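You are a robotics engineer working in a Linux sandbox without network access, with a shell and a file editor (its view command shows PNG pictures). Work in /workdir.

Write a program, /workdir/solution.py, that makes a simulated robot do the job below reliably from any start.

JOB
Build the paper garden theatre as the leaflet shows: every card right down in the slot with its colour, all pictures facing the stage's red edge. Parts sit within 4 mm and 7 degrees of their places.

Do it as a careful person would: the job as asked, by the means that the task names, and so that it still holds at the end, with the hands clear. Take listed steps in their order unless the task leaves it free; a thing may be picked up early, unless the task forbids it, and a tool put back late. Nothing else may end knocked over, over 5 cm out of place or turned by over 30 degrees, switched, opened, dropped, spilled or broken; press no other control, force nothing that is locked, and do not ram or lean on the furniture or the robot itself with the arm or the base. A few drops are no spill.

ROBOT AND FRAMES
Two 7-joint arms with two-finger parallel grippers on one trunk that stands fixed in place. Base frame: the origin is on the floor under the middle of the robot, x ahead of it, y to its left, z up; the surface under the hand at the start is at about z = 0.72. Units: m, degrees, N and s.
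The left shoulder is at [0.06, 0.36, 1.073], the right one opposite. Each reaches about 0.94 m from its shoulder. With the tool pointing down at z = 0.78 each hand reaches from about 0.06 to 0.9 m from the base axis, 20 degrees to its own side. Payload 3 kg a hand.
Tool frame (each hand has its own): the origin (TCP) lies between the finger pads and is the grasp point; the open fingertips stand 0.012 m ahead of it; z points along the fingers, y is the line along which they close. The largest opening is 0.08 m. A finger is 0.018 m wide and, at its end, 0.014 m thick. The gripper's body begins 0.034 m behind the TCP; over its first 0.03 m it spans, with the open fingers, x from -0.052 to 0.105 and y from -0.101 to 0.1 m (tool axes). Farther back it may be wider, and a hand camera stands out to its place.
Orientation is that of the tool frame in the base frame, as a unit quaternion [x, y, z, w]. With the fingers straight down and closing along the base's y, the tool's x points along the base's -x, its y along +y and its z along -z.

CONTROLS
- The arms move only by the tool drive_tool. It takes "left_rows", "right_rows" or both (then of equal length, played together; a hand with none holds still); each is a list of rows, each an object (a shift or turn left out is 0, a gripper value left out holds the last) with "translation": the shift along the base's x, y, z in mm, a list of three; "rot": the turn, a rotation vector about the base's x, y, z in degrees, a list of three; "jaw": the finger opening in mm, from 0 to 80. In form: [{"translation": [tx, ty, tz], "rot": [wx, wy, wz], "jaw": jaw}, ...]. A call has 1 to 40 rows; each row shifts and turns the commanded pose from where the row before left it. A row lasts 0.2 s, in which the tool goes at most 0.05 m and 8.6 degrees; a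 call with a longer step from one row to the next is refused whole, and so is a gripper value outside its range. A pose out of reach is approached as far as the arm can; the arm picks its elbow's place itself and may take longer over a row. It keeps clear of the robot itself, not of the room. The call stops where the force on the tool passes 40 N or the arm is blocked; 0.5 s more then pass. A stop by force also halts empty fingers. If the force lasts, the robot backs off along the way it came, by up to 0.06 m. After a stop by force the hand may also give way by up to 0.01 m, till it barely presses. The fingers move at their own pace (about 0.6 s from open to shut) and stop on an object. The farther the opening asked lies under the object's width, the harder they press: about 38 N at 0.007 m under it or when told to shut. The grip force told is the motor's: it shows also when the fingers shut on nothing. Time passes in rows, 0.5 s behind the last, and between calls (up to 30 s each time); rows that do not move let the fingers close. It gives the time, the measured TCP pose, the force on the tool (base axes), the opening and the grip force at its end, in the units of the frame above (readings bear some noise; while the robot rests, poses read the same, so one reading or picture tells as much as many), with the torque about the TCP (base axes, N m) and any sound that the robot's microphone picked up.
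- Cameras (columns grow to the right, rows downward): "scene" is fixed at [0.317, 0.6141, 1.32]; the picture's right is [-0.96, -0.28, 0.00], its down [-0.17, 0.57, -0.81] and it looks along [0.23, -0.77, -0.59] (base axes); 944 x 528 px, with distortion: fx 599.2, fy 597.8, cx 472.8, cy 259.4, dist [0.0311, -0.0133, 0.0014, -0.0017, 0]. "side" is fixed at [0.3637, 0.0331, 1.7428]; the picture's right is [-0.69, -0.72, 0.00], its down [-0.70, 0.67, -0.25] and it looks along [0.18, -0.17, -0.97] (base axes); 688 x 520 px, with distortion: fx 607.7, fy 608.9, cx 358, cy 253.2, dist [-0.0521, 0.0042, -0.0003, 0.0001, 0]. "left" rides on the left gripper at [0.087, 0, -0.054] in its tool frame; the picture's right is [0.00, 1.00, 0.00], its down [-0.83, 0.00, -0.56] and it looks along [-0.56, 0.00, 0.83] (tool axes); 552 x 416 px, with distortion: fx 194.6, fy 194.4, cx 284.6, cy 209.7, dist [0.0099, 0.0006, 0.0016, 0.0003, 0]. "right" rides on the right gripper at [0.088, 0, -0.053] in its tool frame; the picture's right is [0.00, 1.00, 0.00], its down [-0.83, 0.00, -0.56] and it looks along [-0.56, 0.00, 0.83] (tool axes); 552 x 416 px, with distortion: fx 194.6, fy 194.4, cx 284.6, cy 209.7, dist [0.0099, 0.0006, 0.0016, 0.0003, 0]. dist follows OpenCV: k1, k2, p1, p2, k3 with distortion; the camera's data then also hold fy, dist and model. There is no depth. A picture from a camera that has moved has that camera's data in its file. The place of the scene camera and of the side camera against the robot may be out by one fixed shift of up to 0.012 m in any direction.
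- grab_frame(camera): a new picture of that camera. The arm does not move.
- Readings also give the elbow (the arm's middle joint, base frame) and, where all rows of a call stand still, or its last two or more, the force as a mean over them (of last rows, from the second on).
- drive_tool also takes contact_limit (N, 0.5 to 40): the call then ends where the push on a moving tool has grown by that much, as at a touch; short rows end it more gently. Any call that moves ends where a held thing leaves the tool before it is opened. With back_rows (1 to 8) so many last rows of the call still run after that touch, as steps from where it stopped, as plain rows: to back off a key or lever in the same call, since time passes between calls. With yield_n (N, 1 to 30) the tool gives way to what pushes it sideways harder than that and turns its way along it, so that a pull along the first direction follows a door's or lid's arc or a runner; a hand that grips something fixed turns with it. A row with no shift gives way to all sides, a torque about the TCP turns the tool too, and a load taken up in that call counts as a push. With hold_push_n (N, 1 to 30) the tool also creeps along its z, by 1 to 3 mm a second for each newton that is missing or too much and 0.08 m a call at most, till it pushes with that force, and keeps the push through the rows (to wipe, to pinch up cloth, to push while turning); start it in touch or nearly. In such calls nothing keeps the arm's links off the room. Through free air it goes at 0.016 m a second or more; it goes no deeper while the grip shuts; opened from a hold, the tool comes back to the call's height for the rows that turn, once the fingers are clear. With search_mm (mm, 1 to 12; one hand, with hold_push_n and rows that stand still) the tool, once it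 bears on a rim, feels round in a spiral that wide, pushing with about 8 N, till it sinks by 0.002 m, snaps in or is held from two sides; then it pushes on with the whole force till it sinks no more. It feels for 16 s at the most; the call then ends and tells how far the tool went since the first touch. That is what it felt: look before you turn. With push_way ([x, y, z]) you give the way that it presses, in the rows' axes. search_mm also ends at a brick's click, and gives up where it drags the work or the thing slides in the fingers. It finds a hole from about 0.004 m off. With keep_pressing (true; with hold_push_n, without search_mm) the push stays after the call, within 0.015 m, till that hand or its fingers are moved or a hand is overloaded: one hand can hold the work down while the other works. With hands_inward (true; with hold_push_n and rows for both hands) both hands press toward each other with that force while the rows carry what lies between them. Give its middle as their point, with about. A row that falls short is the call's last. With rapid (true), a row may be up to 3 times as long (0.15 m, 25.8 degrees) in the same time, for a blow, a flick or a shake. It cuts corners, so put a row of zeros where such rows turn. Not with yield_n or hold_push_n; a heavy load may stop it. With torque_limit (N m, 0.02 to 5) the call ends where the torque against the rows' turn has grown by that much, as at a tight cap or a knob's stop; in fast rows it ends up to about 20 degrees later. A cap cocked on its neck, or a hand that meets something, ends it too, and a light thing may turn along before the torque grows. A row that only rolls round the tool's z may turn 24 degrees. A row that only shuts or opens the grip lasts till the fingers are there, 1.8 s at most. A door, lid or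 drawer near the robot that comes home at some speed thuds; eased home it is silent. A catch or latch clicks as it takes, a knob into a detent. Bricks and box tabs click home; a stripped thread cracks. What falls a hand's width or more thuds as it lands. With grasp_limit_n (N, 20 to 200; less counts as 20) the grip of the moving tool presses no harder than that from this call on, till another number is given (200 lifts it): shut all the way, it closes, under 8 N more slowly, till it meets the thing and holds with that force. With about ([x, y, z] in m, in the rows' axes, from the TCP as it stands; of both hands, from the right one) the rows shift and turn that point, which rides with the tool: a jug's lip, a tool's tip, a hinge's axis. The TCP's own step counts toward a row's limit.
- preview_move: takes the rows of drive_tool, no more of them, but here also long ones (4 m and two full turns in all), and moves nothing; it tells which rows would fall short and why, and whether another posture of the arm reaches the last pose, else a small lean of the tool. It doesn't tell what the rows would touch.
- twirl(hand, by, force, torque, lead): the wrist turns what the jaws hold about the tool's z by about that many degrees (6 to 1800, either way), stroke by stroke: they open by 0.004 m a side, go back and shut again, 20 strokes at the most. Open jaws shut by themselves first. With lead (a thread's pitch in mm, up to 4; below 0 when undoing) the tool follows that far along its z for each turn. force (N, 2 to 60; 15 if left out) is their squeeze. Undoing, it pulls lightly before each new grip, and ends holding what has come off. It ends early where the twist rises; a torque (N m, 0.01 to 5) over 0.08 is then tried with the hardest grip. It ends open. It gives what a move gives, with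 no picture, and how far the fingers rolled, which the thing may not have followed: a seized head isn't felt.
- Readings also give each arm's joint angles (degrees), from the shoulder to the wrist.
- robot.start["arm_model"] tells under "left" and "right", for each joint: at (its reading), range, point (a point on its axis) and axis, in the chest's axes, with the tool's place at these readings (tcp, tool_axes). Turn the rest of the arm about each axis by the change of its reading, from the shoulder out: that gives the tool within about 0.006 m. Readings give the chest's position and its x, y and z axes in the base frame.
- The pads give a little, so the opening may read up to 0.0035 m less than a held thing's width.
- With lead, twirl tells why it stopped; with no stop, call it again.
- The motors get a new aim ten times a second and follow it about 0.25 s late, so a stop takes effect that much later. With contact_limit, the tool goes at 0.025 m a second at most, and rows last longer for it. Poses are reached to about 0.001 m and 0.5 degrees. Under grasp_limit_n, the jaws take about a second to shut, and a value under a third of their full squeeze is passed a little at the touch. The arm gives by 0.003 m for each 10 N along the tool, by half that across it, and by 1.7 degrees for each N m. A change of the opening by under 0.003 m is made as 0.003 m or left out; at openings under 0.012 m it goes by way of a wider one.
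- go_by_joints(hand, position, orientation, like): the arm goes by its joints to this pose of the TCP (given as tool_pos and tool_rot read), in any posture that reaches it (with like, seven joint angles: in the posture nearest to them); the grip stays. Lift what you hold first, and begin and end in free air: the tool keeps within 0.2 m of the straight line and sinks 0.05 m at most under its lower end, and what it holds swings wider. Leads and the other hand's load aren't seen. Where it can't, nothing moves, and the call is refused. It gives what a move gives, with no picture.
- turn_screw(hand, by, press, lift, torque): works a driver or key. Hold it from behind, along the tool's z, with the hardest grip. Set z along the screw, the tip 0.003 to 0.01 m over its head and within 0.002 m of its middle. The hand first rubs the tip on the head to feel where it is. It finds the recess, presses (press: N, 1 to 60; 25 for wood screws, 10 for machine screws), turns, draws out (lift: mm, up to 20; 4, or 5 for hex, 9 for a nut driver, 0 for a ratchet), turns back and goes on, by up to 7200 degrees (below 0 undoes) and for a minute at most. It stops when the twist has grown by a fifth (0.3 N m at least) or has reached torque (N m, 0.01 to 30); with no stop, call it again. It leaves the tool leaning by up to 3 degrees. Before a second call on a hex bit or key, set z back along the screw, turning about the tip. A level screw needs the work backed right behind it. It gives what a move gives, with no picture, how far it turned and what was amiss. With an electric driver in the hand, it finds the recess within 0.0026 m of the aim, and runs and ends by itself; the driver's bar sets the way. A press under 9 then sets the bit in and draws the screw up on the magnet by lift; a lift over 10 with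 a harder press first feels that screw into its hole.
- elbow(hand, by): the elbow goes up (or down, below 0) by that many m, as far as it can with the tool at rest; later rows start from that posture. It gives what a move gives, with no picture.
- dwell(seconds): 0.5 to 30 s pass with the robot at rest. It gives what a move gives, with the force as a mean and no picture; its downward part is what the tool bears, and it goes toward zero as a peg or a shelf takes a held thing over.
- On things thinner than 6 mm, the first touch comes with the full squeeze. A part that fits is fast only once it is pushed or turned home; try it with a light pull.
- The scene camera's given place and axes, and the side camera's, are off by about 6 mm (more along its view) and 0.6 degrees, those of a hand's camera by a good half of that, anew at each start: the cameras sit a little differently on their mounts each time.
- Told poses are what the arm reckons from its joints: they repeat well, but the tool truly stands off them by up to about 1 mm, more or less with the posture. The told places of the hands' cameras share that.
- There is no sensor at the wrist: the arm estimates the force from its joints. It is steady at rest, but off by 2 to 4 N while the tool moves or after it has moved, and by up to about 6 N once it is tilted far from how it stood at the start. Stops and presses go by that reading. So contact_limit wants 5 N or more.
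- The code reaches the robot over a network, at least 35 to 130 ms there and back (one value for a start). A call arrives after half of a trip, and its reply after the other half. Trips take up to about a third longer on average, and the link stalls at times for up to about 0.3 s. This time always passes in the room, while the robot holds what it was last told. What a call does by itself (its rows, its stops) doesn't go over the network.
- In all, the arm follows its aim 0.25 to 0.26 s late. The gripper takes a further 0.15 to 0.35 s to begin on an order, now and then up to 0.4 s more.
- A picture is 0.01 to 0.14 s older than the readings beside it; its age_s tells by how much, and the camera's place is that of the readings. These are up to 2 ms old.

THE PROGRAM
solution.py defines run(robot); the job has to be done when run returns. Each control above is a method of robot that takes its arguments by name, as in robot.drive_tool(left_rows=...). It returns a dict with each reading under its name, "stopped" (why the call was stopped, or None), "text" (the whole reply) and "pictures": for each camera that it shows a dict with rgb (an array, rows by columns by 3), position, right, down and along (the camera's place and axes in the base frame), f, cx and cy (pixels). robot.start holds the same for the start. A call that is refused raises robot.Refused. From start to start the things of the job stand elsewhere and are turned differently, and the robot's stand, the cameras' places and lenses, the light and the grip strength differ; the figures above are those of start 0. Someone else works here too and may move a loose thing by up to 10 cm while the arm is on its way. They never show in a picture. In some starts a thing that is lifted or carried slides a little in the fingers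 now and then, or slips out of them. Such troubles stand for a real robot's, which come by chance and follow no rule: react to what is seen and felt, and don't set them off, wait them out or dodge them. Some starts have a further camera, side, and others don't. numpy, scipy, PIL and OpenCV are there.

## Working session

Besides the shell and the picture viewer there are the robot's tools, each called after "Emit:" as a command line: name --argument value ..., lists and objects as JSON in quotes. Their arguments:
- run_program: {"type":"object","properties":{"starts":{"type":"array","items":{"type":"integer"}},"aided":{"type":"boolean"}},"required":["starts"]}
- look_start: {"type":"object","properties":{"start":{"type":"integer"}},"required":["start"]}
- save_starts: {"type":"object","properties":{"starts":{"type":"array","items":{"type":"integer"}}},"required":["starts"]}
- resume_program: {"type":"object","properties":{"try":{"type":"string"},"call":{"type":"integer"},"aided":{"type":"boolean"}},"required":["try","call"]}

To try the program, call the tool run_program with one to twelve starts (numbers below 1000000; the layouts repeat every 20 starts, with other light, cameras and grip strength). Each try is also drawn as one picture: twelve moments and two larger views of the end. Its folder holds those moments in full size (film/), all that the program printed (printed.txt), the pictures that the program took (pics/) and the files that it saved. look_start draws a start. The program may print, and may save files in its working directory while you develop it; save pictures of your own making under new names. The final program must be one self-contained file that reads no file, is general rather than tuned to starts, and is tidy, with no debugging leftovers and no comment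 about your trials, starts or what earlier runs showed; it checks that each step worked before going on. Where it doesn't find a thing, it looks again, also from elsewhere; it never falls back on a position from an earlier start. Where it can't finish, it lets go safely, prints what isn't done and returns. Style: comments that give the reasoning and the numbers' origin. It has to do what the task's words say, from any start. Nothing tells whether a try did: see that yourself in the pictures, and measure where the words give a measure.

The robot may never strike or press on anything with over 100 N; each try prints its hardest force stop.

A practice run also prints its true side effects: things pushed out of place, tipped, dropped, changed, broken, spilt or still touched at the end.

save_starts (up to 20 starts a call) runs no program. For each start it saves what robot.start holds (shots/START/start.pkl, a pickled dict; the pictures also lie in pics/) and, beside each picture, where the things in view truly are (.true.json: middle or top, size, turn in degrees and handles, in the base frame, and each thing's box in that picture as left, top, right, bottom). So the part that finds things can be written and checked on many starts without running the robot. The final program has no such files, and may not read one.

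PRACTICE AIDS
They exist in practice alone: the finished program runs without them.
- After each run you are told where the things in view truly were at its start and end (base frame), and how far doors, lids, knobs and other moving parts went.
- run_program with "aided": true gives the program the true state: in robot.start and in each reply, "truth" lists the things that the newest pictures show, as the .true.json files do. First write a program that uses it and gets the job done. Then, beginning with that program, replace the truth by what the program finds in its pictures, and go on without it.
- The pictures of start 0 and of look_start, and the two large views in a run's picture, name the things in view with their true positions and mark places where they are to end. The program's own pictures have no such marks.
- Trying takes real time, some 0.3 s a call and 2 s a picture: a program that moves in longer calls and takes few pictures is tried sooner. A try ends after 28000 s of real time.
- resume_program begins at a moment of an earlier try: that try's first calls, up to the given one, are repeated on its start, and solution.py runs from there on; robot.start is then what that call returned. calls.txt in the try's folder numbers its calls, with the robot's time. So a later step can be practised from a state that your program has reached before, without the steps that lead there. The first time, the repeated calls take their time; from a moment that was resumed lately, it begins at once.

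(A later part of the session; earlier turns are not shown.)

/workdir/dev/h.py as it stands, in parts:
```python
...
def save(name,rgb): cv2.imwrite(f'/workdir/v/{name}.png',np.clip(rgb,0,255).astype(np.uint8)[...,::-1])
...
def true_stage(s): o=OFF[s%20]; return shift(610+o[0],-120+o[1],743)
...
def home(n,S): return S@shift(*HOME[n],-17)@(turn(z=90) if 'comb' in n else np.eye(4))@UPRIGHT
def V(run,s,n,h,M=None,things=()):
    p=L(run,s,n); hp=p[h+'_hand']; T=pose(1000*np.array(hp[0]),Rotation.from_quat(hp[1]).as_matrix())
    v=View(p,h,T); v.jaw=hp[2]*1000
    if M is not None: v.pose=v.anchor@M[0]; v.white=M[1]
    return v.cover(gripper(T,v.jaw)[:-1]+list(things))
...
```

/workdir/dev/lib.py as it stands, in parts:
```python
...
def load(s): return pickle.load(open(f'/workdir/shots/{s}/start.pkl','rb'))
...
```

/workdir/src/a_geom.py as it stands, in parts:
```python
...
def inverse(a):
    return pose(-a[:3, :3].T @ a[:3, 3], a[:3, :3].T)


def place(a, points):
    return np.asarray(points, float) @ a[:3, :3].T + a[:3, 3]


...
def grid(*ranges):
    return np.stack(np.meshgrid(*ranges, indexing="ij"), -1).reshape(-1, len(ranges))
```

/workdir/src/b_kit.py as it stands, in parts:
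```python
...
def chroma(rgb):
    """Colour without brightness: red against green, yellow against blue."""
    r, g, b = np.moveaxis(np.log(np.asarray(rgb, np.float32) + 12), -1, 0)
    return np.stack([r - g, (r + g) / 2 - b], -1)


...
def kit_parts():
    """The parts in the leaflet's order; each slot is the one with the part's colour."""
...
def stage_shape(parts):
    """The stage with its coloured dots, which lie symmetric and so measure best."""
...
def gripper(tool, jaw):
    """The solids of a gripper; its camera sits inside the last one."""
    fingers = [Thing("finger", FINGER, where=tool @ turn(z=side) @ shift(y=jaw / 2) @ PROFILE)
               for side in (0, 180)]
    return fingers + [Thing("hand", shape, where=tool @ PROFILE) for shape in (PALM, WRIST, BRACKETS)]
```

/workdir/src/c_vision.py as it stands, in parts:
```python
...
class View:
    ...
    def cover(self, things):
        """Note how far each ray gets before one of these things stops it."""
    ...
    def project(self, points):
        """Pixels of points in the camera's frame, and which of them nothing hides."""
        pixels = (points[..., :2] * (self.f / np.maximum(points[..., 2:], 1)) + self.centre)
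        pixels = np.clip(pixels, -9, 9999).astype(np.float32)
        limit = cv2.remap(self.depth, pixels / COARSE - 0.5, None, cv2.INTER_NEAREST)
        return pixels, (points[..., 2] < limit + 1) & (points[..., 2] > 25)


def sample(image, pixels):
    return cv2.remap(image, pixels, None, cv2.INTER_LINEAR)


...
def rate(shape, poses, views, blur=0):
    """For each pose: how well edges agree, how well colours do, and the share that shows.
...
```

```bash
cd /workdir; cat dev/base.py dev/common.py; cat dev/e4.py; cat dev/e5.py; cat dev/kin.py; cat dev/e2.py
```

```text
import numpy as np, cv2, pickle
from scipy.spatial.transform import Rotation as Rot
np.set_printoptions(precision=4,suppress=True,linewidth=200)
DOWN=Rot.from_quat([0,1,0,0])
def ori(yaw=0,pitch=0):
    # pitch>0: fingers lean away from the camera side
    return Rot.from_euler('z',yaw,degrees=True)*Rot.from_euler('y',-pitch,degrees=True)*DOWN
class B:
    def __init__(s,robot): s.r=robot; s.last=robot.start; s.n=0; s.log=[]
    def pose(s,h): return np.array(s.last[h+'_tool_pos']),Rot.from_quat(s.last[h+'_tool_rot'])
    def drive(s,h,rows,**k):
        s.last=s.r.drive_tool(**{h+'_rows':rows},**k); return s.last
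    def move(s,h,p,R=None,jaw=None,step=0.04,still=0,**k):
        p0,R0=s.pose(h); R=R0 if R is None else R
        d=np.array(p)-p0; w=(R*R0.inv()).as_rotvec(degrees=True)
        n=int(max(1,np.ceil(np.linalg.norm(d)/step),np.ceil(np.linalg.norm(w)/8)))
        row={'translation':(d*1000/n).tolist(),'rot':(w/n).tolist()}
        if jaw is not None: row['jaw']=jaw
        r=s.drive(h,[row]*n+[{}]*still,**k)
        p1,R1=s.pose(h)
        print(h,'to',np.array(p),'err',(p1-p)*1000,(R1*R.inv()).as_rotvec(degrees=True),'F',r[h+'_wrist_force'],'w',r[h+'_grip_width'],r['stopped'],'t',r['clock'],list(r.get('pictures',{})))
        return r
    def grab(s,c,name):
        r=s.r.grab_frame(camera=c); p=dict(r['pictures'][c]); 
        for k in r:
            if k.startswith(c+'_'): p[k[len(c)+1:]]=r[k]
        p['truth']=r.get('truth')
        pickle.dump(p,open(name+'.pkl','wb')); return p
def tr(b,name,near):
    T=[t for t in (b.last.get('truth') or []) if name in t['name']]
    if not T: return None
    return min(T,key=lambda t:np.linalg.norm(np.array(t['centre'])-near))
LOG=open('log.txt','w')
def P(*a): print(*a,file=LOG,flush=True)
def rows(b,h,p,R,step):
    p0,R0=b.pose(h); d=np.array(p)-p0; w=(R*R0.inv()).as_rotvec(degrees=True)
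    n=int(max(1,np.ceil(np.linalg.norm(d)/step),np.ceil(np.linalg.norm(w)/8)))
    return [{'translation':(d*1000/n).tolist(),'rot':(w/n).tolist()} for i in range(n)]
def mv(b,h,p,R,step=0.04,still=0,jaw=None,**k):
    rr=rows(b,h,p,R,step)
    if jaw is not None: rr[0]['jaw']=jaw
    r=b.drive(h,rr+[{}]*still,**k); q,Q=b.pose(h)
    if np.linalg.norm(q-p)>0.004 and 'contact_limit' not in k or (Q*R.inv()).magnitude()>0.02: P('SHORT',h,np.array(p),(q-p)*1000,np.degrees((Q*R.inv()).magnitude()),r['stopped'],r[h+'_joint angles'])
    return r
def stretch(h,p,R):
    S=np.array([0.06,0.36 if h=='left' else -0.36,1.073]); z=R.apply([0,0,1]); F=np.array(p)-0.207*z-S
    a=F@z; r=np.linalg.norm(F-a*z); return np.hypot(a,r-0.088)
MOUNT=np.array([0.0875,0,-0.0535])
def snap(b,h,name):
    r=b.r.grab_frame(camera=h); p=dict(r['pictures'][h]); p['truth']=r.get('truth')
    for g in ('left','right'): p[g+'_hand']=(b.last[g+'_tool_pos'],b.last[g+'_tool_rot'],b.last[g+'_grip_width'],b.last[g+'_joint angles'])
    pickle.dump(p,open(name+'.pkl','wb'))
def camto(b,h,c,R,**k): return mv(b,h,np.array(c)-R.apply(MOUNT),R,**k)
def show(b,name,h):
    p,_=b.pose(h); t=tr(b,name,p); r=b.last
    P(name,h,'p',p*1000,t and (t['centre'],t['yaw'],t['tilt'],t['foot_top_z']),'w',r[h+'_grip_width'],r[h+'_gripper_force'],'F',r[h+'_wrist_force'],r['stopped'],r.get('sound'))
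    return t
def park(b,h):
    sg=1 if h=='left' else -1; p,R=b.pose(h); mv(b,h,[p[0],p[1],max(p[2],0.97)],R); mv(b,h,[0.45,0.42*sg,1.05],ori(0))
def tr(b,name,near):
    T=[t for t in (b.last.get('truth') or []) if name in t['name']]
    if not T: return None
    return min(T,key=lambda t:np.linalg.norm(np.array(t['centre'])-near))
LOG=open('log.txt','w')
def P(*a): print(*a,file=LOG,flush=True)
CMD={}
def mv(b,h,p,R,step=0.03,still=0,jaw=None,**k):
    p0,R0=CMD.get(h) or b.pose(h); d=np.array(p)-p0; w=(R*R0.inv()).as_rotvec(degrees=True)
    n=int(max(1,np.ceil(np.linalg.norm(d)/step),np.ceil(np.linalg.norm(w)/8)))
    row={'translation':(d*1000/n).tolist(),'rot':(w/n).tolist()}
    if jaw is not None: row['jaw']=jaw
    r=b.drive(h,[row]*n+[{}]*still,**k)
    CMD[h]=None if r['stopped'] else (np.array(p,float),R)
    return r
def err(b,h,p,R):
    q,Q=b.pose(h); return f"{(q-p)*1000} {(Q*R.inv()).as_rotvec(degrees=True)} F {np.array(b.last[h+'_wrist_force'])}"
def acc(b):
    h='right'; R=ori(90); rng=np.random.default_rng(0)
    for i in range(6):
        p=np.array([0.55,-0.25,0.95])+rng.uniform(-.08,.08,3)*[1,1,.3]
        mv(b,h,p,R); P('far',err(b,h,p,R))
        b.drive(h,[{}]*3); P(' still',err(b,h,p,R))
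        for k in range(5):
            p=p+[0.0003,0,0]; mv(b,h,p,R); P('  +x.3',err(b,h,p,R))
        for k in range(4):
            p=p-[0.0005,0,0]; mv(b,h,p,R); P('  -x.5',err(b,h,p,R))
        for k in range(5):
            p=p-[0,0,0.004]; mv(b,h,p,R,step=0.002); P('  -z4',err(b,h,p,R))
def show(b,name,h):
    p,_=b.pose(h); t=tr(b,name,p); r=b.last
    P(name,'p',p*1000,t and (t['centre'],t['yaw'],t['tilt'],t['foot_top_z']),'w',r[h+'_grip_width'],r[h+'_gripper_force'],'F',r[h+'_wrist_force'],r['stopped'],r.get('sound'))
    return t
def flat(b,o):
    h='right'; R=ori(90)
    for name,src,dst,lim,off in (('rose',(0.465,-0.26,0.777),(0.45,-0.12),20,-0.021),('tulip',(0.465,-0.328,0.777),(0.45,-0.19),200,0.012)):
        src=o+src; mv(b,h,src+[0,0,.08],R,jaw=16); mv(b,h,src,R); b.drive(h,[{'jaw':0}],grasp_limit_n=200); mv(b,h,src+[0,0,.08],R)
        q=o+[dst[0],dst[1],0.775]; R2=Rot.from_euler('y',-30,degrees=True)*R
        mv(b,h,q+[0,0,.08],R); mv(b,h,q,R2); b.drive(h,[{'jaw':30},{},{}]); mv(b,h,q+[0,0,.08],R); t=show(b,name,h)
        b.grab(h,'flat_'+name); t=show(b,name,h); P(t)
        c=np.array(t['centre']); R3=ori(0)
        g=np.array([c[0]-off,c[1],0.7385])
        mv(b,h,g+[0,0,.05],R3,jaw=45); b.grab(h,'over_'+name); mv(b,h,g+[0,0,.006],R3); mv(b,h,g-[0,0,.004],R3,step=0.001,contact_limit=5); show(b,name,h)
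        p,_=b.pose(h); mv(b,h,p+[0,0,0.0015],R3,still=2); show(b,name,h)
        b.drive(h,[{'jaw':0}],grasp_limit_n=lim); show(b,name,h); b.drive(h,[{}]*4); show(b,name,h); P(b.last['text'])
        mv(b,h,p+[0,0,0.04],R3); show(b,name,h); b.grab(h,'pinch_'+name)
        mv(b,h,p+[0,0,0.1],ori(0,40)); show(b,name,h)
        mv(b,h,p+[0,0,0.004],R3); b.drive(h,[{'jaw':45}]);mv(b,h,p+[0,0,0.1],R3); show(b,name,h)
def put(b,h,name,src,dst,R,clear,lift=0.019):
    src=np.array(src); dst=np.array(dst)
    mv(b,h,src+[0,0,0.075 if src[2]>0.8 else 0.15],R,step=0.045,jaw=16); mv(b,h,src,R)
    b.drive(h,[{'jaw':0}]); show(b,name,h)
    mv(b,h,src+[0,0,clear],R); mv(b,h,[dst[0],dst[1],src[2]+clear],R); mv(b,h,dst+[0,0,lift],R); t=show(b,name,h)
    for k in range(3):
        q,_=b.pose(h); t=tr(b,name,q); e=dst-q; e[2]=0
        if name in('arch','backdrop'): e=dst-t['centre']; e[2]=0
        mv(b,h,CMD[h][0]+0.7*e,R)
    show(b,name,h); b.grab(h,f'hover_{name}{dst[1]:.3f}')
    mv(b,h,CMD[h][0]-[0,0,lift+0.004],R,step=0.002,contact_limit=6); show(b,name,h)
    b.drive(h,[{}]*3); show(b,name,h)
    p,_=b.pose(h); b.drive(h,[{'jaw':12}]); mv(b,h,p+[0,0,0.06],R); show(b,name,h)
def top(b,o):
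    S=np.array([0.610,-0.12,0.0])+o
    for n,x,d in (('backdrop',0.692,60),('arch',0.518,30),('arch',0.634,0),('arch',0.46,-30),('arch',0.576,-60)):
        put(b,'left',n,o+[x,0.08,0.829],S+[d/1000,0,0.833],ori(-90),0.125)
    for y,d in ((0.195,-56),(0.24,56)):
        mv(b,'left',o+[0.58,0.1,0.95],ori(0))
        put(b,'left','comb',o+[0.58,y,0.752],S+[0,d/1000,0.850],ori(0),0.14,0.024)
        P([(t['name'],t['centre'],t['yaw'],t['tilt'],t['foot_top_z']) for t in b.last['truth'] if 'arch' in t['name'] or 'back' in t['name']])
    mv(b,'left',[0.45,0.35,1.0],ori(0))
    put(b,'right','sign',o+[0.683,-0.41,0.759],S+[-0.069,0,0.873],ori(90),0.16,0.02)
    mv(b,'right',S+[-0.17,0,0.9],ori(0,30)); b.grab('right','end0')
    mv(b,'right',S+[0,0,0.95],ori(0,0)); b.grab('right','end1')
def run(robot):
    b=B(robot); np.set_printoptions(precision=2)
    o=np.array(tr(b,'rose',0)['centre'])-[0.465,-0.26,0.756]; o[2]=0
    mv(b,'left',[0.5,0.35,1.05],ori(0))
    if abs(o[0])<0.01 and abs(o[1])<0.01: acc(b); flat(b,o)
    else: top(b,o)
def calib(b,h,S):
    sh=np.array([0.06,0.36 if h=='left' else -0.36,0]); d=S-sh; d[2]=0; d/=np.linalg.norm(d); y0=np.degrees(np.arctan2(d[1],d[0]))
    c=S+[-0.01,0,0.87]
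    while stretch(h,c,ori(0))>0.68: c=c-d*0.005
    mv(b,h,c+[0,0,0.1],ori(y0),jaw=80)
    for i,(dy,pi,off,dz) in enumerate(((0,0,0,0),(-90,0,0,0),(0,0,0,0),(90,0,0,0),(0,30,-0.08,0.0),(0,-25,-0.07,0.02),(45,0,-0.05,0.07),(-45,0,-0.05,0.07))):
        mv(b,h,c+d*off+[0,0,dz],ori(y0+dy,pi),still=2); snap(b,h,f'cal_{h}{i}'); P(h,i,b.last[h+'_joint angles'])
    b.drive(h,[{'jaw':0}]); snap(b,h,f'cal_{h}8'); b.drive(h,[{'jaw':80}])
def run(robot):
    b=B(robot); np.set_printoptions(precision=2)
    o=np.array(tr(b,'rose',0)['centre'])-[0.465,-0.26,0.756]; o[2]=0; o=np.round(o/0.05)*0.05
    S=np.array([0.610,-0.12,0.0])+o
    park(b,'left'); park(b,'right')
    h='right'
    camto(b,h,[0.5,-0.15,1.15],ori(0,-15),still=2); snap(b,h,'over')
    calib(b,h,S)
    k=0
    for x in (-0.24,-0.16,-0.08):
        for y in (-0.16,-0.30)[::1 if k%4==0 else -1]:
            camto(b,h,S+[x,y,0.885],ori(0,10),still=2); snap(b,h,f'scanr{k}'); k+=1
    park(b,h)
    h='left'; calib(b,h,S); k=0
    for x,y,yaw in ((-0.26,0.2,0),(-0.15,0.2,0),(-0.04,0.2,0),(-0.03,0.47,-90),(-0.16,0.42,-45)):
        camto(b,h,S+[x,y,0.96],ori(yaw,10),still=2); snap(b,h,f'scanl{k}'); k+=1
    park(b,h)
    for name,src,d in (('bird',(0.54,-0.328,0.771),(45,-17)),('gate',(0.615,-0.328,0.762),(-45,0)),('tulip',(0.465,-0.328,0.777),(-15,-36)),('can',(0.54,-0.464,0.759),(-78,-50))):
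        dst=S+[d[0]/1000,d[1]/1000,src[2]+0.004]; src=o+src; h='right'; R=ori(90)
        if stretch(h,dst,R)>0.71: continue
        Rw=ori(0,35); c=np.array([dst[0]-0.26,S[1],0.83]); pw=c-Rw.apply(MOUNT)
        if name=='bird': mv(b,'left',pw+[-0.03,0,0.12],Rw)
        pv=robot.preview_move(left_rows=rows(b,'left',pw,Rw,1)); P({k:v for k,v in pv.items() if k!='truth'})
        mv(b,'left',pw,Rw); P(b.last['left_joint angles'])
        mv(b,h,src+[-0.06,0,0.09],R,jaw=18,still=2); snap(b,h,'pre0_'+name); mv(b,h,src+[0,0,0.04],R,still=2); snap(b,h,'pre1_'+name)
        mv(b,h,src,R); b.drive(h,[{'jaw':0}]); mv(b,h,src+[0,0,0.08],R); mv(b,h,dst+[0,0,0.08],R); mv(b,h,dst+[0,0,0.022],R,still=2); show(b,name,h)
        if b.last['right_grip_width']<0.001: mv(b,h,dst+[0,0,0.1],R); continue
        snap(b,h,'own_'+name); snap(b,'left','watch_'+name)
        mv(b,h,dst+[0,0,0.016],R);mv(b,h,dst-[0,0,0.004],R,step=0.002,contact_limit=6); show(b,name,h); b.drive(h,[{'jaw':12}]); mv(b,h,dst+[0,0,0.08],R,still=2); snap(b,'left','seat_'+name)
    pv=robot.preview_move(right_rows=rows(b,'right',[1.2,-0.3,0.9],ori(0),1)); P({k:v for k,v in pv.items() if k!='truth'})
import sys; sys.path.insert(0,'/workdir/dev')
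from lib import *
from base import ori
from scipy.spatial.transform import Rotation as Rot
np.set_printoptions(precision=3,suppress=True,linewidth=200)
d=load(0)
for h in ('left','right'):
    m=d['arm_model'][h]; P=np.array(m['point']); A=np.array(m['axis']); T=np.array(m['tcp']); X=np.array(m['tool_axes'])
    print(h,np.linalg.norm(P[3]-P[1]),np.linalg.norm(P[4]-P[3]),X@(P[5]-T),X@(P[6]-T))
def stretch(h,p,R):
    S=np.array([0.06,0.36 if h=='left' else -0.36,1.073]); z=R.apply([0,0,1]); F=np.array(p)-0.207*z-S
    a=F@z; r=np.linalg.norm(F-a*z); return np.hypot(a,r-0.088)
if __name__=='__main__':
    print(stretch('right',[0.9306,-0.1804,0.9798],ori(-13.9,30)),stretch('right',[0.8995,-0.3109,0.9798],ori(-13.9,30)),stretch('right',[0.9298,-0.1773,0.979],ori(-13.9,30)),stretch('left',[0.846,0.308,0.78],ori(0,0)))
    lay=sorted({(0,0),(.15,.1),(.1,-.1),(.15,-.05),(.05,.05),(.05,0),(.05,-.05),(-.05,0),(.05,-.1),(0,.1),(0,-.1),(.15,.05),(.15,-.1),(.15,0),(.1,.1)})
    for dx,dy in lay:
        o=f'{dx:5} {dy:5} '
        for h,sg in (('left',1),('right',-1)):
            for off,lean in ((0,0),(0.04,0),(0.04,20),(0.045,35)):
                R=ori(-90*sg,lean)
                o+=f" {stretch(h,[0.692+dx,0.08+dy+sg*off,0.83],R):.3f}/{stretch(h,[0.672+dx,-0.12+dy+sg*off,0.83],R):.3f}"
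            o+=' |'
        print(o)
    print('combs')
    for dx,dy in lay:
        o=f'{dx:5} {dy:5} '
        for h,sg in (('left',1),('right',-1)):
            for off,lean in ((0,0),(0.0,20),(0.015,35)):
                R=ori(0,lean)
                o+=f" {stretch(h,[0.58+dx-off,0.24+dy,0.75],R):.3f}/{stretch(h,[0.612+dx-off,-0.12+dy-sg*0.057,0.855],R):.3f}"
            o+=' |'
        print(o,f"sign {stretch('right',[0.685+dx,-0.43+dy,0.75],ori(90,0)):.3f} tree {stretch('right',[0.615+dx,-0.26+dy,0.78],ori(90,0)):.3f} {stretch('right',[0.657+dx,-0.104+dy,0.78],ori(90,0)):.3f} {stretch('right',[0.657+dx,-0.104+dy,0.78],ori(90,15)):.3f} {stretch('right',[0.657+dx,-0.104+dy,0.78],ori(90,25)):.3f}")
MOUNT=np.array([0.0865,0,-0.053])
def tr(b,name,near):
    T=[t for t in (b.last.get('truth') or []) if name in t['name']]
    if not T: return None
    t=min(T,key=lambda t:np.linalg.norm(np.array(t['centre'])-near)); return t['centre'],t['yaw'],t['tilt'],t['foot_top_z']
def settle(b,h,p,R):
    b.move(h,p,R); return b.move(h,p,R,still=1)
def show(b,h,name,drop,dist,phi):
    sg=1 if h=='right' else -1; w='left' if h=='right' else 'right'
    Z=Rot.from_euler('z',-25*sg,degrees=True)
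    Rh=Z*Rot.from_euler('x',45*sg,degrees=True)*ori(0)
    C=np.array([0.47,0.08*sg,0.95]); n=Rh.apply([0,sg,0])
    Rw=Z*ori(90*sg,-45-phi); pw=C+n*dist-Rw.apply(MOUNT)
    p,R=b.pose(h); b.move(h,[p[0],p[1],0.97])
    b.move(h,C-Rh.apply([0,0,drop]),Rh)
    b.move(w,pw+n*0.1+[0,0.05*sg,0],Rw); b.move(w,pw,Rw,still=2)
    q=b.grab(w,'tmp'); q['hold']=(b.last[h+'_tool_pos'],b.last[h+'_tool_rot']); pickle.dump(q,open('show_'+name+'.pkl','wb'))
    print(b.last[w+'_joint angles'],b.last[h+'_joint angles'])
    b.move(w,pw+n*0.08+[0,0.15*sg,0],Rw)
def job(b,h,name,src,dst,yaw,drop,dist,phi,lift,tag=''):
    print('=====',name)
    R=ori(yaw); src=np.array(src); dst=np.array(dst)
    b.move(h,src+[0,0,0.1],R,jaw=20)
    settle(b,h,src+[0,0,0.025],R); b.move(h,src,R,still=1)
    r=b.drive(h,[{'jaw':0},{},{},{}]); print('grip',r[h+'_grip_width'],r[h+'_gripper_force'],r[h+'_wrist_force'],tr(b,name,src))
    b.grab(h,'grip_'+name+tag)
    r=b.move(h,src+[0,0,0.02],R,step=0.005); print(tr(b,name,src))
    show(b,h,name+tag,drop,dist,phi)
    b.move(h,[dst[0],dst[1],0.98],R)
    settle(b,h,dst+[0,0,lift],R)
    b.grab(h,'hover_'+name+tag); print('hover',tr(b,name,dst))
    r=b.move(h,dst-[0,0,0.004],R,step=0.002,contact_limit=6); print(tr(b,name,dst),r['text'][:200] if 'bird' in name else '',r.get('sound'))
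    r=b.drive(h,[{},{},{}]); print(r[h+'_tool_pos'],r[h+'_wrist_force'],r[h+'_wrist_torque'])
    r=b.drive(h,[{'jaw':12},{},{}]); print('open',r[h+'_grip_width'],r[h+'_tool_pos'],r[h+'_wrist_force'],tr(b,name,dst))
    p,_=b.pose(h); b.move(h,p+[0,0,0.06],R); print('left',tr(b,name,dst))
    b.grab(h,'done_'+name+tag)
def run(robot):
    b=B(robot)
    S=np.array([0.612,-0.12,0.0])
    b.move('left',[0.5,0.35,1.05],ori(0))
    small=[('bird',(0.54,-0.328,0.781),(45,-17)),('tree',(0.615,-0.26,0.789),(45,16)),('butterfly',(0.54,-0.396,0.787),(15,-26)),('lupin',(0.465,-0.464,0.789),(15,27)),('tulip',(0.465,-0.328,0.787),(-15,-36)),('daisy',(0.465,-0.396,0.788),(-15,36)),('rose',(0.465,-0.26,0.787),(-45,-41)),('gate',(0.615,-0.328,0.772),(-45,0)),('can',(0.54,-0.464,0.767),(-78,-50)),('toadstool',(0.54,-0.26,0.773),(-78,45))]
    for n,s,d in small:
        z=s[2]-0.003
        job(b,'right',n,[s[0],s[1],z],S+[d[0]/1000,d[1]/1000,z+0.003],90,0.025,0.105,10,0.02)
    b.move('right',[0.5,-0.35,1.0],ori(0))
    for n,x,d in (('backdrop',0.692,60),('arch',0.518,30),('arch',0.634,0),('arch',0.46,-30),('arch',0.576,-60)):
        job(b,'left',n,[x,0.08,0.835],S+[d/1000,0,0.838],-90,0.052,0.15,15,0.025,str(d))
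    for n,y,d in (('comb',0.195,-57),('comb',0.24,57)):
        job(b,'left',n,[0.58,y,0.754],[0.58,y,0.754],0,0.012,0.13,12,0.025,str(d))
    b.move('left',[0.5,0.35,1.05],ori(0))
    job(b,'right','sign',[0.683,-0.41,0.763],[0.683,-0.41,0.763],90,0.018,0.13,12,0.025)
```

View /workdir/start0/pics/000_scene.png

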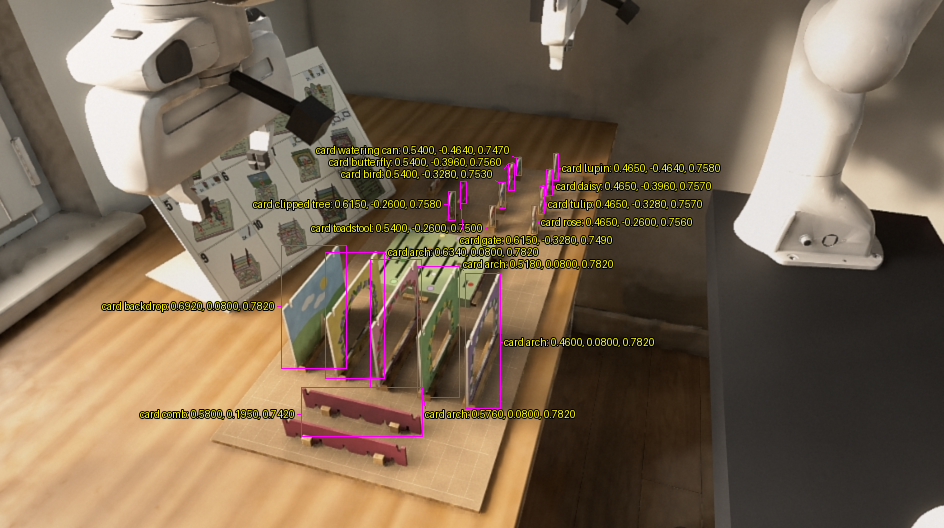

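View /workdir/start0/pics/000_side.png

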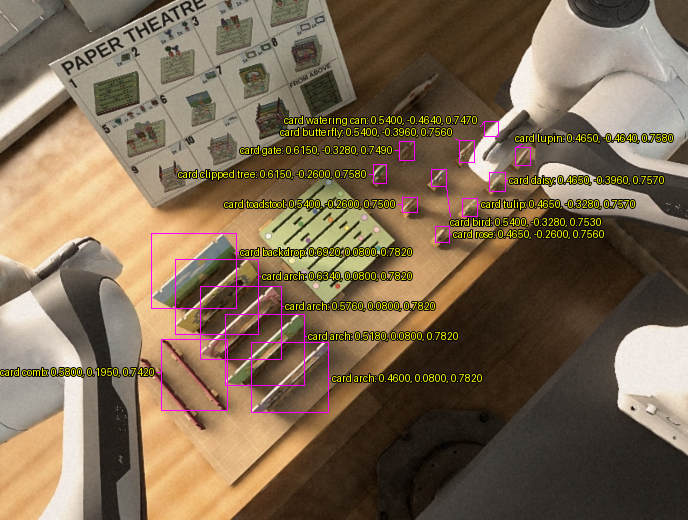

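```bash
cd /workdir; cat > dev/t6.py <<'EOF'
exec(open('dev/h.py').read())
parts=kit_parts(); st=stage_shape(parts); M=pickle.load(open('dev/M7b.pkl','rb'))
# colours measured on each part against the model's
acc={}
for s in (3,8,29,41,54):
    S0=true_stage(s)
    for p in parts: p.pose=home(p.name,S0)
    views=[V(7,s,f'scanr{i}','right',M[s,'right'],parts) for i in range(6)]+[V(7,s,f'scanl{i}','left',M[s,'left'],parts) for i in range(5)]
    line=''
    for p in parts:
        for v in views: v.cover(gripper(v.tool,v.jaw)[:-1]+[q for q in parts if q is not p])
        w,cov=fit(p.shape,p.pose,views,(3,3,3,3,3,3))
        e,c,vis=rate(p.shape,w[None],views)
        line+=f'{p.name[:6]} {e[0]:.2f}/{c[0]:.2f} '
        for v in views:
            own=inverse(v.pose)@w
            if (own[:3,2]@place(own,p.shape.middle))>-0.35*np.linalg.norm(place(own,p.shape.middle)): continue
            px,sh=v.project(place(own,np.c_[p.shape.spots,np.full(len(p.shape.spots),1.5)])[None]); ch=sample(v.chroma,px)[0]-v.white
            for c0,c1,ok in zip(p.shape.colours,ch,sh[0]):
                if ok: acc.setdefault((p.name,tuple(np.round(c0,2))),{}).setdefault(s,[]).append(c1)
    print(s,line)
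    v=views[1]; px,sh=v.project(place(inverse(v.pose)@S0,np.c_[grid(np.arange(-120,0,10),np.arange(-380,-100,10)),np.full(12*28,-17)])[None]); print('  board',np.median(sample(v.chroma,px)[sh]-v.white,0),chroma(WOOD))
for k,d in acc.items():
    if min(len(x) for x in d.values())>12: print(k[0],np.array(k[1]),np.array([np.median(x,0) for x in d.values()]).mean(0),np.array([np.median(x,0) for x in d.values()]).std(0))
EOF
python3 dev/t6.py
```

```text
3 bird 0.58/0.27 tree 0.52/0.32 butter 0.60/0.31 lupin 0.70/0.53 tulip 0.65/0.36 daisy 0.60/0.38 wateri 0.64/0.39 toadst 0.47/0.02 rose 0.60/0.21 gate 0.43/0.39 backdr 0.68/0.44 green  0.69/0.38 yellow 0.65/0.63 purple 0.66/0.19 pink a 0.60/0.04 right  0.65/0.03 left c 0.71/0.11 sign 0.49/0.14 
  board [0.07 0.38] [0.25 0.52]
8 bird 0.62/0.36 tree 0.59/0.42 butter 0.56/0.36 lupin 0.70/0.50 tulip 0.67/0.33 daisy 0.67/0.40 wateri 0.61/0.43 toadst 0.53/0.17 rose 0.60/0.38 gate 0.46/0.41 backdr 0.69/0.49 green  0.70/0.49 yellow 0.68/0.65 purple 0.83/0.25 pink a 0.80/0.09 right  0.68/0.12 left c 0.71/0.21 sign 0.41/0.14 
  board [0.08 0.36] [0.25 0.52]
29 bird 0.65/0.27 tree 0.52/0.35 butter 0.65/0.34 lupin 0.69/0.41 tulip 0.67/0.30 daisy 0.62/0.32 wateri 0.66/0.39 toadst 0.54/0.05 rose 0.60/0.31 gate 0.38/0.40 backdr 0.68/0.51 green  0.70/0.50 yellow 0.68/0.65 purple 0.83/0.23 pink a 0.77/0.16 right  0.69/0.08 left c 0.71/0.14 sign 0.47/0.06 
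  board [0.09 0.37] [0.25 0.52]
41 bird 0.63/0.22 tree 0.58/0.36 butter 0.62/0.33 lupin 0.69/0.35 tulip 0.67/0.31 daisy 0.60/0.30 wateri 0.61/0.34 toadst 0.50/0.07 rose 0.56/0.30 gate 0.48/0.37 backdr 0.71/0.40 green  0.68/0.43 yellow 0.71/0.64 purple 0.82/0.12 pink a 0.77/0.02 right  0.68/0.06 left c 0.71/0.11 sign 0.51/0.03 
  board [0.08 0.38] [0.25 0.52]
54 bird 0.59/0.28 tree 0.52/0.38 butter 0.60/0.26 lupin 0.67/0.41 tulip 0.63/0.29 daisy 0.58/0.31 wateri 0.60/0.38 toadst 0.46/0.05 rose 0.56/0.33 gate 0.44/0.40 backdr 0.71/0.48 green  0.71/0.44 yellow 0.68/0.65 purple 0.84/0.12 pink a 0.80/0.09 right  0.69/0.07 left c 0.70/0.14 sign 0.49/0.09 
  board [0.09 0.37] [0.25 0.52]
bird [-0.43 -0.66] [-0.33 -0.35] [0.03 0.04]
bird [0.04 0.12] [0.1  0.42] [0.01 0.02]
bird [0.33 0.44] [0.21 0.55] [0.01 0.01]
tree [0.04 0.12] [0.13 0.5 ] [0.01 0.02]
tree [-0.57  0.29] [-0.5   0.41] [0.01 0.02]
tree [0.54 0.66] [0.4  0.72] [0.02 0.04]
tree [0.33 0.44] [0.18 0.5 ] [0.05 0.11]
butterfly [0.57 1.15] [0.44 1.07] [0.01 0.02]
butterfly [-0.42  0.31] [-0.35  0.41] [0.02 0.02]
butterfly [0.04 0.12] [0.11 0.51] [0.01 0.01]
lupin [ 0.34 -0.37] [ 0.21 -0.25] [0.01 0.04]
tulip [-0.42  0.31] [-0.32  0.39] [0.03 0.02]
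tulip [0.04 0.12] [0.08 0.46] [0.01 0.01]
tulip [0.2  1.21] [0.13 1.25] [0.01 0.01]
daisy [-0.42  0.31] [-0.29  0.38] [0.03 0.02]
daisy [0.04 0.12] [0.05 0.39] [0.02 0.02]
daisy [0.01 0.03] [-0.04  0.15] [0.01 0.02]
watering can [-0.78 -0.39] [-0.75 -0.22] [0.02 0.02]
watering can [0.04 0.12] [0.11 0.49] [0.02 0.03]
toadstool [1.05 0.62] [0.51 0.57] [0.09 0.04]
toadstool [0.04 0.12] [0.16 0.56] [0.01 0.02]
toadstool [0.08 0.27] [0.06 0.37] [0.01 0.02]
rose [0.04 0.12] [0.09 0.4 ] [0.01 0.02]
rose [-0.42  0.31] [-0.29  0.4 ] [0.03 0.01]
rose [0.48 0.09] [0.4 0.2] [0.01 0.03]
gate [0.36 0.6 ] [0.26 0.67] [0.02 0.04]
gate [0.04 0.12] [0.18 0.58] [0.02 0.02]
backdrop [-0.23  0.38] [-0.15  0.46] [0.02 0.02]
backdrop [-0.17 -0.19] [-0.2  -0.07] [0.01 0.02]
green arch [-0.26  0.27] [-0.21  0.41] [0.02 0.04]
yellow arch [0.1  0.64] [0.07 0.61] [0.01 0.02]
purple arch [ 0.16 -0.2 ] [ 0.09 -0.01] [0.01 0.04]
pink arch [0.36 0.1 ] [0.24 0.29] [0.01 0.02]
right comb [0.79 0.25] [0.51 0.39] [0.02 0.02]
left comb [0.79 0.25] [0.53 0.37] [0.03 0.03]
sign [0.04 0.12] [0.04 0.27] [0.01 0.01]
sign [0.62 0.19] [0.48 0.41] [0.05 0.03]
```

```bash
cd /workdir; ls runs/008_start12 | tr '\n' ' '; cat dev/e6.py; cat runs/008_start12/log.txt | head -40; cat > dev/t7.py <<'EOF'
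exec(open('dev/h.py').read())
import glob
fs=sorted(glob.glob('runs/008_start12/flat_*.pkl')); ims=[pickle.load(open(f,'rb'))['rgb'] for f in fs]; print(fs)
while len(ims)%3: ims.append(0*ims[0])
save('flat',np.vstack([np.hstack(ims[i:i+3]) for i in range(0,len(ims),3)]))
EOF
python3 dev/t7.py
```

```text
cal_right0.pkl cal_right1.pkl cal_right2.pkl cal_right3.pkl cal_right4.pkl calls.txt film film.png flat_bird.pkl flat_butterfly.pkl flat_can.pkl flat_daisy.pkl flat_gate.pkl flat_lupin.pkl flat_rose.pkl flat_sign.pkl flat_toadstool.pkl flat_tree.pkl flat_tulip.pkl log.txt pics printed.txt solution.py def run(robot):
    b=B(robot); np.set_printoptions(precision=2)
    o=np.array(tr(b,'rose',0)['centre'])-[0.465,-0.26,0.756]; o[2]=0; o=np.round(o/0.05)*0.05
    S=np.array([0.610,-0.12,0.0])+o
    park(b,'left'); h='right'; park(b,h)
    sh=np.array([0.06,-0.36,0]); d=S-sh; d[2]=0; d/=np.linalg.norm(d); y0=np.degrees(np.arctan2(d[1],d[0])); c=S+[-0.01,0,0.87]
    mv(b,h,c+[0,0,0.1],ori(y0),jaw=80)
    for i,(dy,pi,off,dz) in enumerate(((-90,0,0,0),(0,0,0,0),(90,0,0,0),(0,30,-0.08,0.0),(0,-25,-0.07,0.02))):
        mv(b,h,c+d*off+[0,0,dz],ori(y0+dy,pi),still=2); snap(b,h,f'cal_{h}{i}')
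    small=[('bird',(0.54,-0.328,0.781)),('tree',(0.615,-0.26,0.789)),('butterfly',(0.54,-0.396,0.787)),('lupin',(0.465,-0.464,0.789)),('tulip',(0.465,-0.328,0.787)),('daisy',(0.465,-0.396,0.788)),('rose',(0.465,-0.26,0.787)),('gate',(0.615,-0.328,0.772)),('can',(0.54,-0.464,0.767)),('toadstool',(0.54,-0.26,0.773)),('sign',(0.683,-0.41,0.767))]
    R=ori(90); Q=[]
    for k,(name,src) in enumerate(small):
        src=o+src; src[2]=max(src[2]-0.008,0.759); H=src[2]-0.726
        q=np.array([0.64-0.1*(k//4),-0.47-0.055*(k%4),0.7235+H*0.866]) if name!='sign' else np.array([0.45,-0.66,0.7535])
        mv(b,h,src+[0,0,.09],R,jaw=16); mv(b,h,src,R); b.drive(h,[{'jaw':0}]); mv(b,h,src+[0,0,.09],R)
        R2=Rot.from_euler('y',28,degrees=True)*R
        mv(b,h,q+[0,0,.1],R); mv(b,h,q+[0,0,.06],R2); mv(b,h,q,R2); b.drive(h,[{'jaw':60},{},{}]); mv(b,h,q+[0,0,.1],R2); mv(b,h,q+[0,0,.1],R,jaw=80)
        t=show(b,name,h); c=np.array(t['centre']) if t else q
        camto(b,h,[c[0]-0.005,c[1],0.83 if t else 0.85],ori(0,-20),still=2); snap(b,h,'flat_'+name); show(b,name,h)
        p,_=b.pose(h); mv(b,h,[p[0],p[1],0.87],R)
bird right p [ 640.7 -470.4  863.6] ([0.641, -0.471, 0.721], -95.0, 90, [0.72, 0.723]) w 0.08 0.1 F [-0.2, 0.2, -0.7] None None
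bird right p [ 698.9 -470.2  749.9] ([0.641, -0.471, 0.721], -95.0, 90, [0.72, 0.723]) w 0.08 0.0 F [0.5, -0.7, -0.7] None None
tree right p [ 640.4 -525.6  871. ] ([0.636, -0.525, 0.721], -90.0, 90, [0.72, 0.723]) w 0.0799 0.0 F [0.1, 1.0, -0.4] None None
tree right p [ 694.1 -524.7  750.1] ([0.636, -0.525, 0.721], -90.0, 90, [0.72, 0.723]) w 0.0799 0.0 F [1.3, -0.6, -0.3] None None
butterfly right p [ 640.4 -580.4  870.4] ([0.637, -0.581, 0.721], -90.0, 90, [0.72, 0.723]) w 0.08 0.1 F [1.5, 0.5, 0.0] None None
butterfly right p [ 694.6 -579.7  748.8] ([0.637, -0.581, 0.721], -90.0, 90, [0.72, 0.723]) w 0.08 0.0 F [0.5, 0.0, -0.9] None None
SHORT right [ 0.64 -0.64  0.83] [-0.7   3.3  21.37] 14.369281485091614 stopped in row 4 (right hand): the force on the tool passed its limit at 40 N (the readings are from after the stop); the commanded pose is now the measured one [-10.8, 39.0, -15.2, 94.6, 4.5, 60.0, -116.1]
SHORT right [ 0.64 -0.64  0.77] [ 1.1   3.3  41.07] 7.3145418889253015 stopped in row 3 (right hand): the force on the tool passed its limit at 40 N (the readings are from after the stop); the commanded pose is now the measured one [-11.0, 47.4, -15.0, 86.0, 2.9, 66.8, -114.5]
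SHORT right [ 0.64 -0.64  0.87] [3.   2.5  1.77] 1.4221856027873738 None [-13.7, 31.4, -12.1, 105.7, 7.6, 44.0, -120.5]
lupin right p [ 643.  -632.5  872.9] ([0.665, -0.661, 0.721], -136.0, 90, [0.72, 0.723]) w 0.0797 0.0 F [6.5, 11.2, -0.8] None None
SHORT right [ 0.72 -0.66  0.75] [-5.93 14.   33.  ] 18.42001862447979 stopped in row 12 (right hand): the force on the tool passed its limit at 49 N (the readings are from after the stop); the commanded pose is now the measured one [-2.6, 62.4, -27.5, 69.0, 13.5, 63.4, -42.7]
lupin right p [ 718.  -647.   782.8] ([0.665, -0.661, 0.721], -136.0, 90, [0.72, 0.723]) w 0.0797 0.1 F [1.6, 0.4, -0.6] stopped in row 12 (right hand): the force on the tool passed its limit at 49 N (the readings are from after the stop); the commanded pose is now the measured one None
SHORT right [ 0.72 -0.65  0.87] [-2.8 14.2 -6.3] 2.3288067275572666 None [-14.7, 42.3, -9.5, 88.2, 7.1, 49.3, -114.5]
SHORT right [ 0.47 -0.23  0.87] [  2.6 -14.7   5.7] 2.5979175329544395 None [12.9, 1.4, 3.0, 151.5, 3.0, 27.9, -78.7]
tulip right p [ 540.3 -470.2  869.2] ([0.537, -0.47, 0.721], -90.0, 90, [0.72, 0.723]) w 0.0797 0.0 F [-0.4, -1.0, 0.0] None None
tulip right p [ 595.8 -469.8  749.3] ([0.537, -0.47, 0.721], -90.0, 90, [0.72, 0.723]) w 0.0797 0.0 F [0.0, -0.7, -0.3] None None
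daisy right p [ 540.6 -524.8  871.1] ([0.543, -0.526, 0.721], -90.0, 90, [0.72, 0.723]) w 0.08 0.0 F [1.4, -0.1, -1.0] None None
daisy right p [ 601.7 -525.9  749.7] ([0.543, -0.526, 0.721], -90.0, 90, [0.72, 0.723]) w 0.08 0.1 F [0.4, 0.2, -0.1] None None
rose right p [ 540.3 -580.6  869.9] ([0.541, -0.579, 0.721], -90.0, 90, [0.72, 0.723]) w 0.08 0.0 F [0.9, -0.4, -0.4] None None
rose right p [ 600.5 -578.8  749.2] ([0.541, -0.579, 0.721], -90.0, 90, [0.72, 0.723]) w 0.08 0.1 F [0.4, 0.1, -0.9] None None
SHORT right [ 0.54 -0.64  0.82] [-0.2   2.6  27.19] 18.935984011781482 stopped in row 3 (right hand): the force on the tool passed its limit at 40 N (the readings are from after the stop); the commanded pose is now the measured one [-11.2, 25.3, -17.3, 120.9, 3.6, 42.7, -119.8]
SHORT right [ 0.54 -0.64  0.76] [ 0.    3.3  43.79] 9.364309945486006 stopped in row 3 (right hand): the force on the tool passed its limit at 52 N (the readings are from after the stop); the commanded pose is now the measured one [-10.7, 34.4, -17.2, 112.8, 1.4, 50.7, -117.3]
SHORT right [ 0.54 -0.64  0.86] [3.5  2.1  1.19] 1.9038502927078929 None [-14.3, 21.1, -14.6, 126.2, 7.0, 33.6, -125.1]
gate right p [ 543.5 -632.9  857.6] ([0.558, -0.632, 0.721], -90.0, 90, [0.72, 0.723]) w 0.08 0.2 F [4.1, 7.5, -3.3] None None
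SHORT right [ 0.62 -0.63  0.75] [-4.03 -4.6   0.1 ] 2.586435847877835 None [0.9, 53.3, -29.5, 93.5, 19.0, 56.4, -33.1]
gate right p [ 612.9 -636.6  749.9] ([0.558, -0.632, 0.721], -90.0, 90, [0.72, 0.723]) w 0.08 0.0 F [-0.4, -0.9, -0.5] None None
SHORT right [ 0.61 -0.64  0.87] [-1.2  4.5 -3.2] 0.6529022525861674 None [-14.5, 27.8, -12.1, 113.1, 8.3, 39.6, -121.2]
SHORT right [ 0.54 -0.36  0.85] [ 0.9 -5.4  3.5] 0.28073268073063057 None [4.3, 12.0, -5.1, 141.1, 2.7, 27.1, -93.3]
can right p [ 439.9 -469.8  852.3] ([0.44, -0.47, 0.721], -91.0, 90, [0.72, 0.723]) w 0.0797 0.1 F [-0.4, -0.1, 0.0] None None
can right p [ 499.1 -468.8  750.2] ([0.44, -0.47, 0.721], -91.0, 90, [0.72, 0.723]) w 0.0797 0.1 F [-0.3, -0.6, 0.4] None None
toadstool right p [ 439.7 -525.2  858.2] ([0.44, -0.525, 0.721], -92.0, 90, [0.72, 0.723]) w 0.08 0.1 F [-0.1, -0.5, 0.4] None None
toadstool right p [ 498.4 -525.3  749.8] ([0.44, -0.525, 0.721], -92.0, 90, [0.72, 0.723]) w 0.08 0.1 F [0.4, 0.4, -0.2] None None
SHORT right [ 0.45 -0.66  0.85] [16.6 28.   0.6] 0.32416196140828657 stopped in row 11 (right hand): the force on the tool passed its limit at 59 N (the readings are from after the stop); the commanded pose is now the measured one [-19.7, 13.1, -13.3, 139.7, 5.9, 27.6, -127.9]
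SHORT right [ 0.45 -0.66  0.81] [14.9 25.  32.6] 22.883410063257852 stopped in row 3 (right hand): the force on the tool passed its limit at 40 N (the readings are from after the stop); the commanded pose is now the measured one [-16.5, 15.2, -16.1, 137.5, -1.8, 30.9, -120.6]
SHORT right [ 0.45 -0.66  0.75] [14.6 23.9 83.3] 20.684789118307155 stopped in row 2 (right hand): the force on the tool passed its limit at 40 N (the readings are from after the stop); the commanded pose is now the measured one [-15.4, 17.2, -16.9, 136.2, -3.9, 31.9, -118.1]
SHORT right [ 0.45 -0.66  0.85] [  7.   23.7 -12.5] 11.28537732206198 stopped in row 3 (right hand): the force on the tool passed its limit at 56 N (the readings are from after the stop); the commanded pose is now the measured one [-12.8, 18.9, -18.5, 131.3, -9.5, 44.2, -112.3]
SHORT right [ 0.45 -0.66  0.85] [ 7.8 24.6 -9.3] 10.74402069918646 stopped in row 3 (right hand): the force on the tool passed its limit at 58 N (the readings are from after the stop); the commanded pose is now the measured one [-16.1, 15.9, -16.4, 136.1, -6.0, 35.1, -120.8]
sign right p [ 457.8 -635.4  844.2] None w 0.0794 0.0 F [0.2, -1.7, -1.5] stopped in row 3 (right hand): the force on the tool passed its limit at 58 N (the readings are from after the stop); the commanded pose is now the measured one None
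SHORT right [ 0.51 -0.66  0.77] [10.67 14.9   8.3 ] 9.869977050395539 stopped in row 13 (right hand): the force on the tool passed its limit at 42 N (the readings are from after the stop); the commanded pose is now the measured one [1.8, 38.3, -29.9, 117.4, 5.9, 42.9, -37.9]
sign right p [ 519.6 -645.1  778.1] None w 0.0794 0.0 F [1.4, -0.5, -1.0] stopped in row 13 (right hand): the force on the tool passed its limit at 42 N (the readings are from after the stop); the commanded pose is now the measured one None
['runs/008_start12/flat_bird.pkl', 'runs/008_start12/flat_butterfly.pkl', 'runs/008_start12/flat_can.pkl', 'runs/008_start12/flat_daisy.pkl', 'runs/008_start12/flat_gate.pkl', 'runs/008_start12/flat_lupin.pkl', 'runs/008_start12/flat_rose.pkl', 'runs/008_start12/flat_sign.pkl', 'runs/008_start12/flat_toadstool.pkl', 'runs/008_start12/flat_tree.pkl', 'runs/008_start12/flat_tulip.pkl']
```

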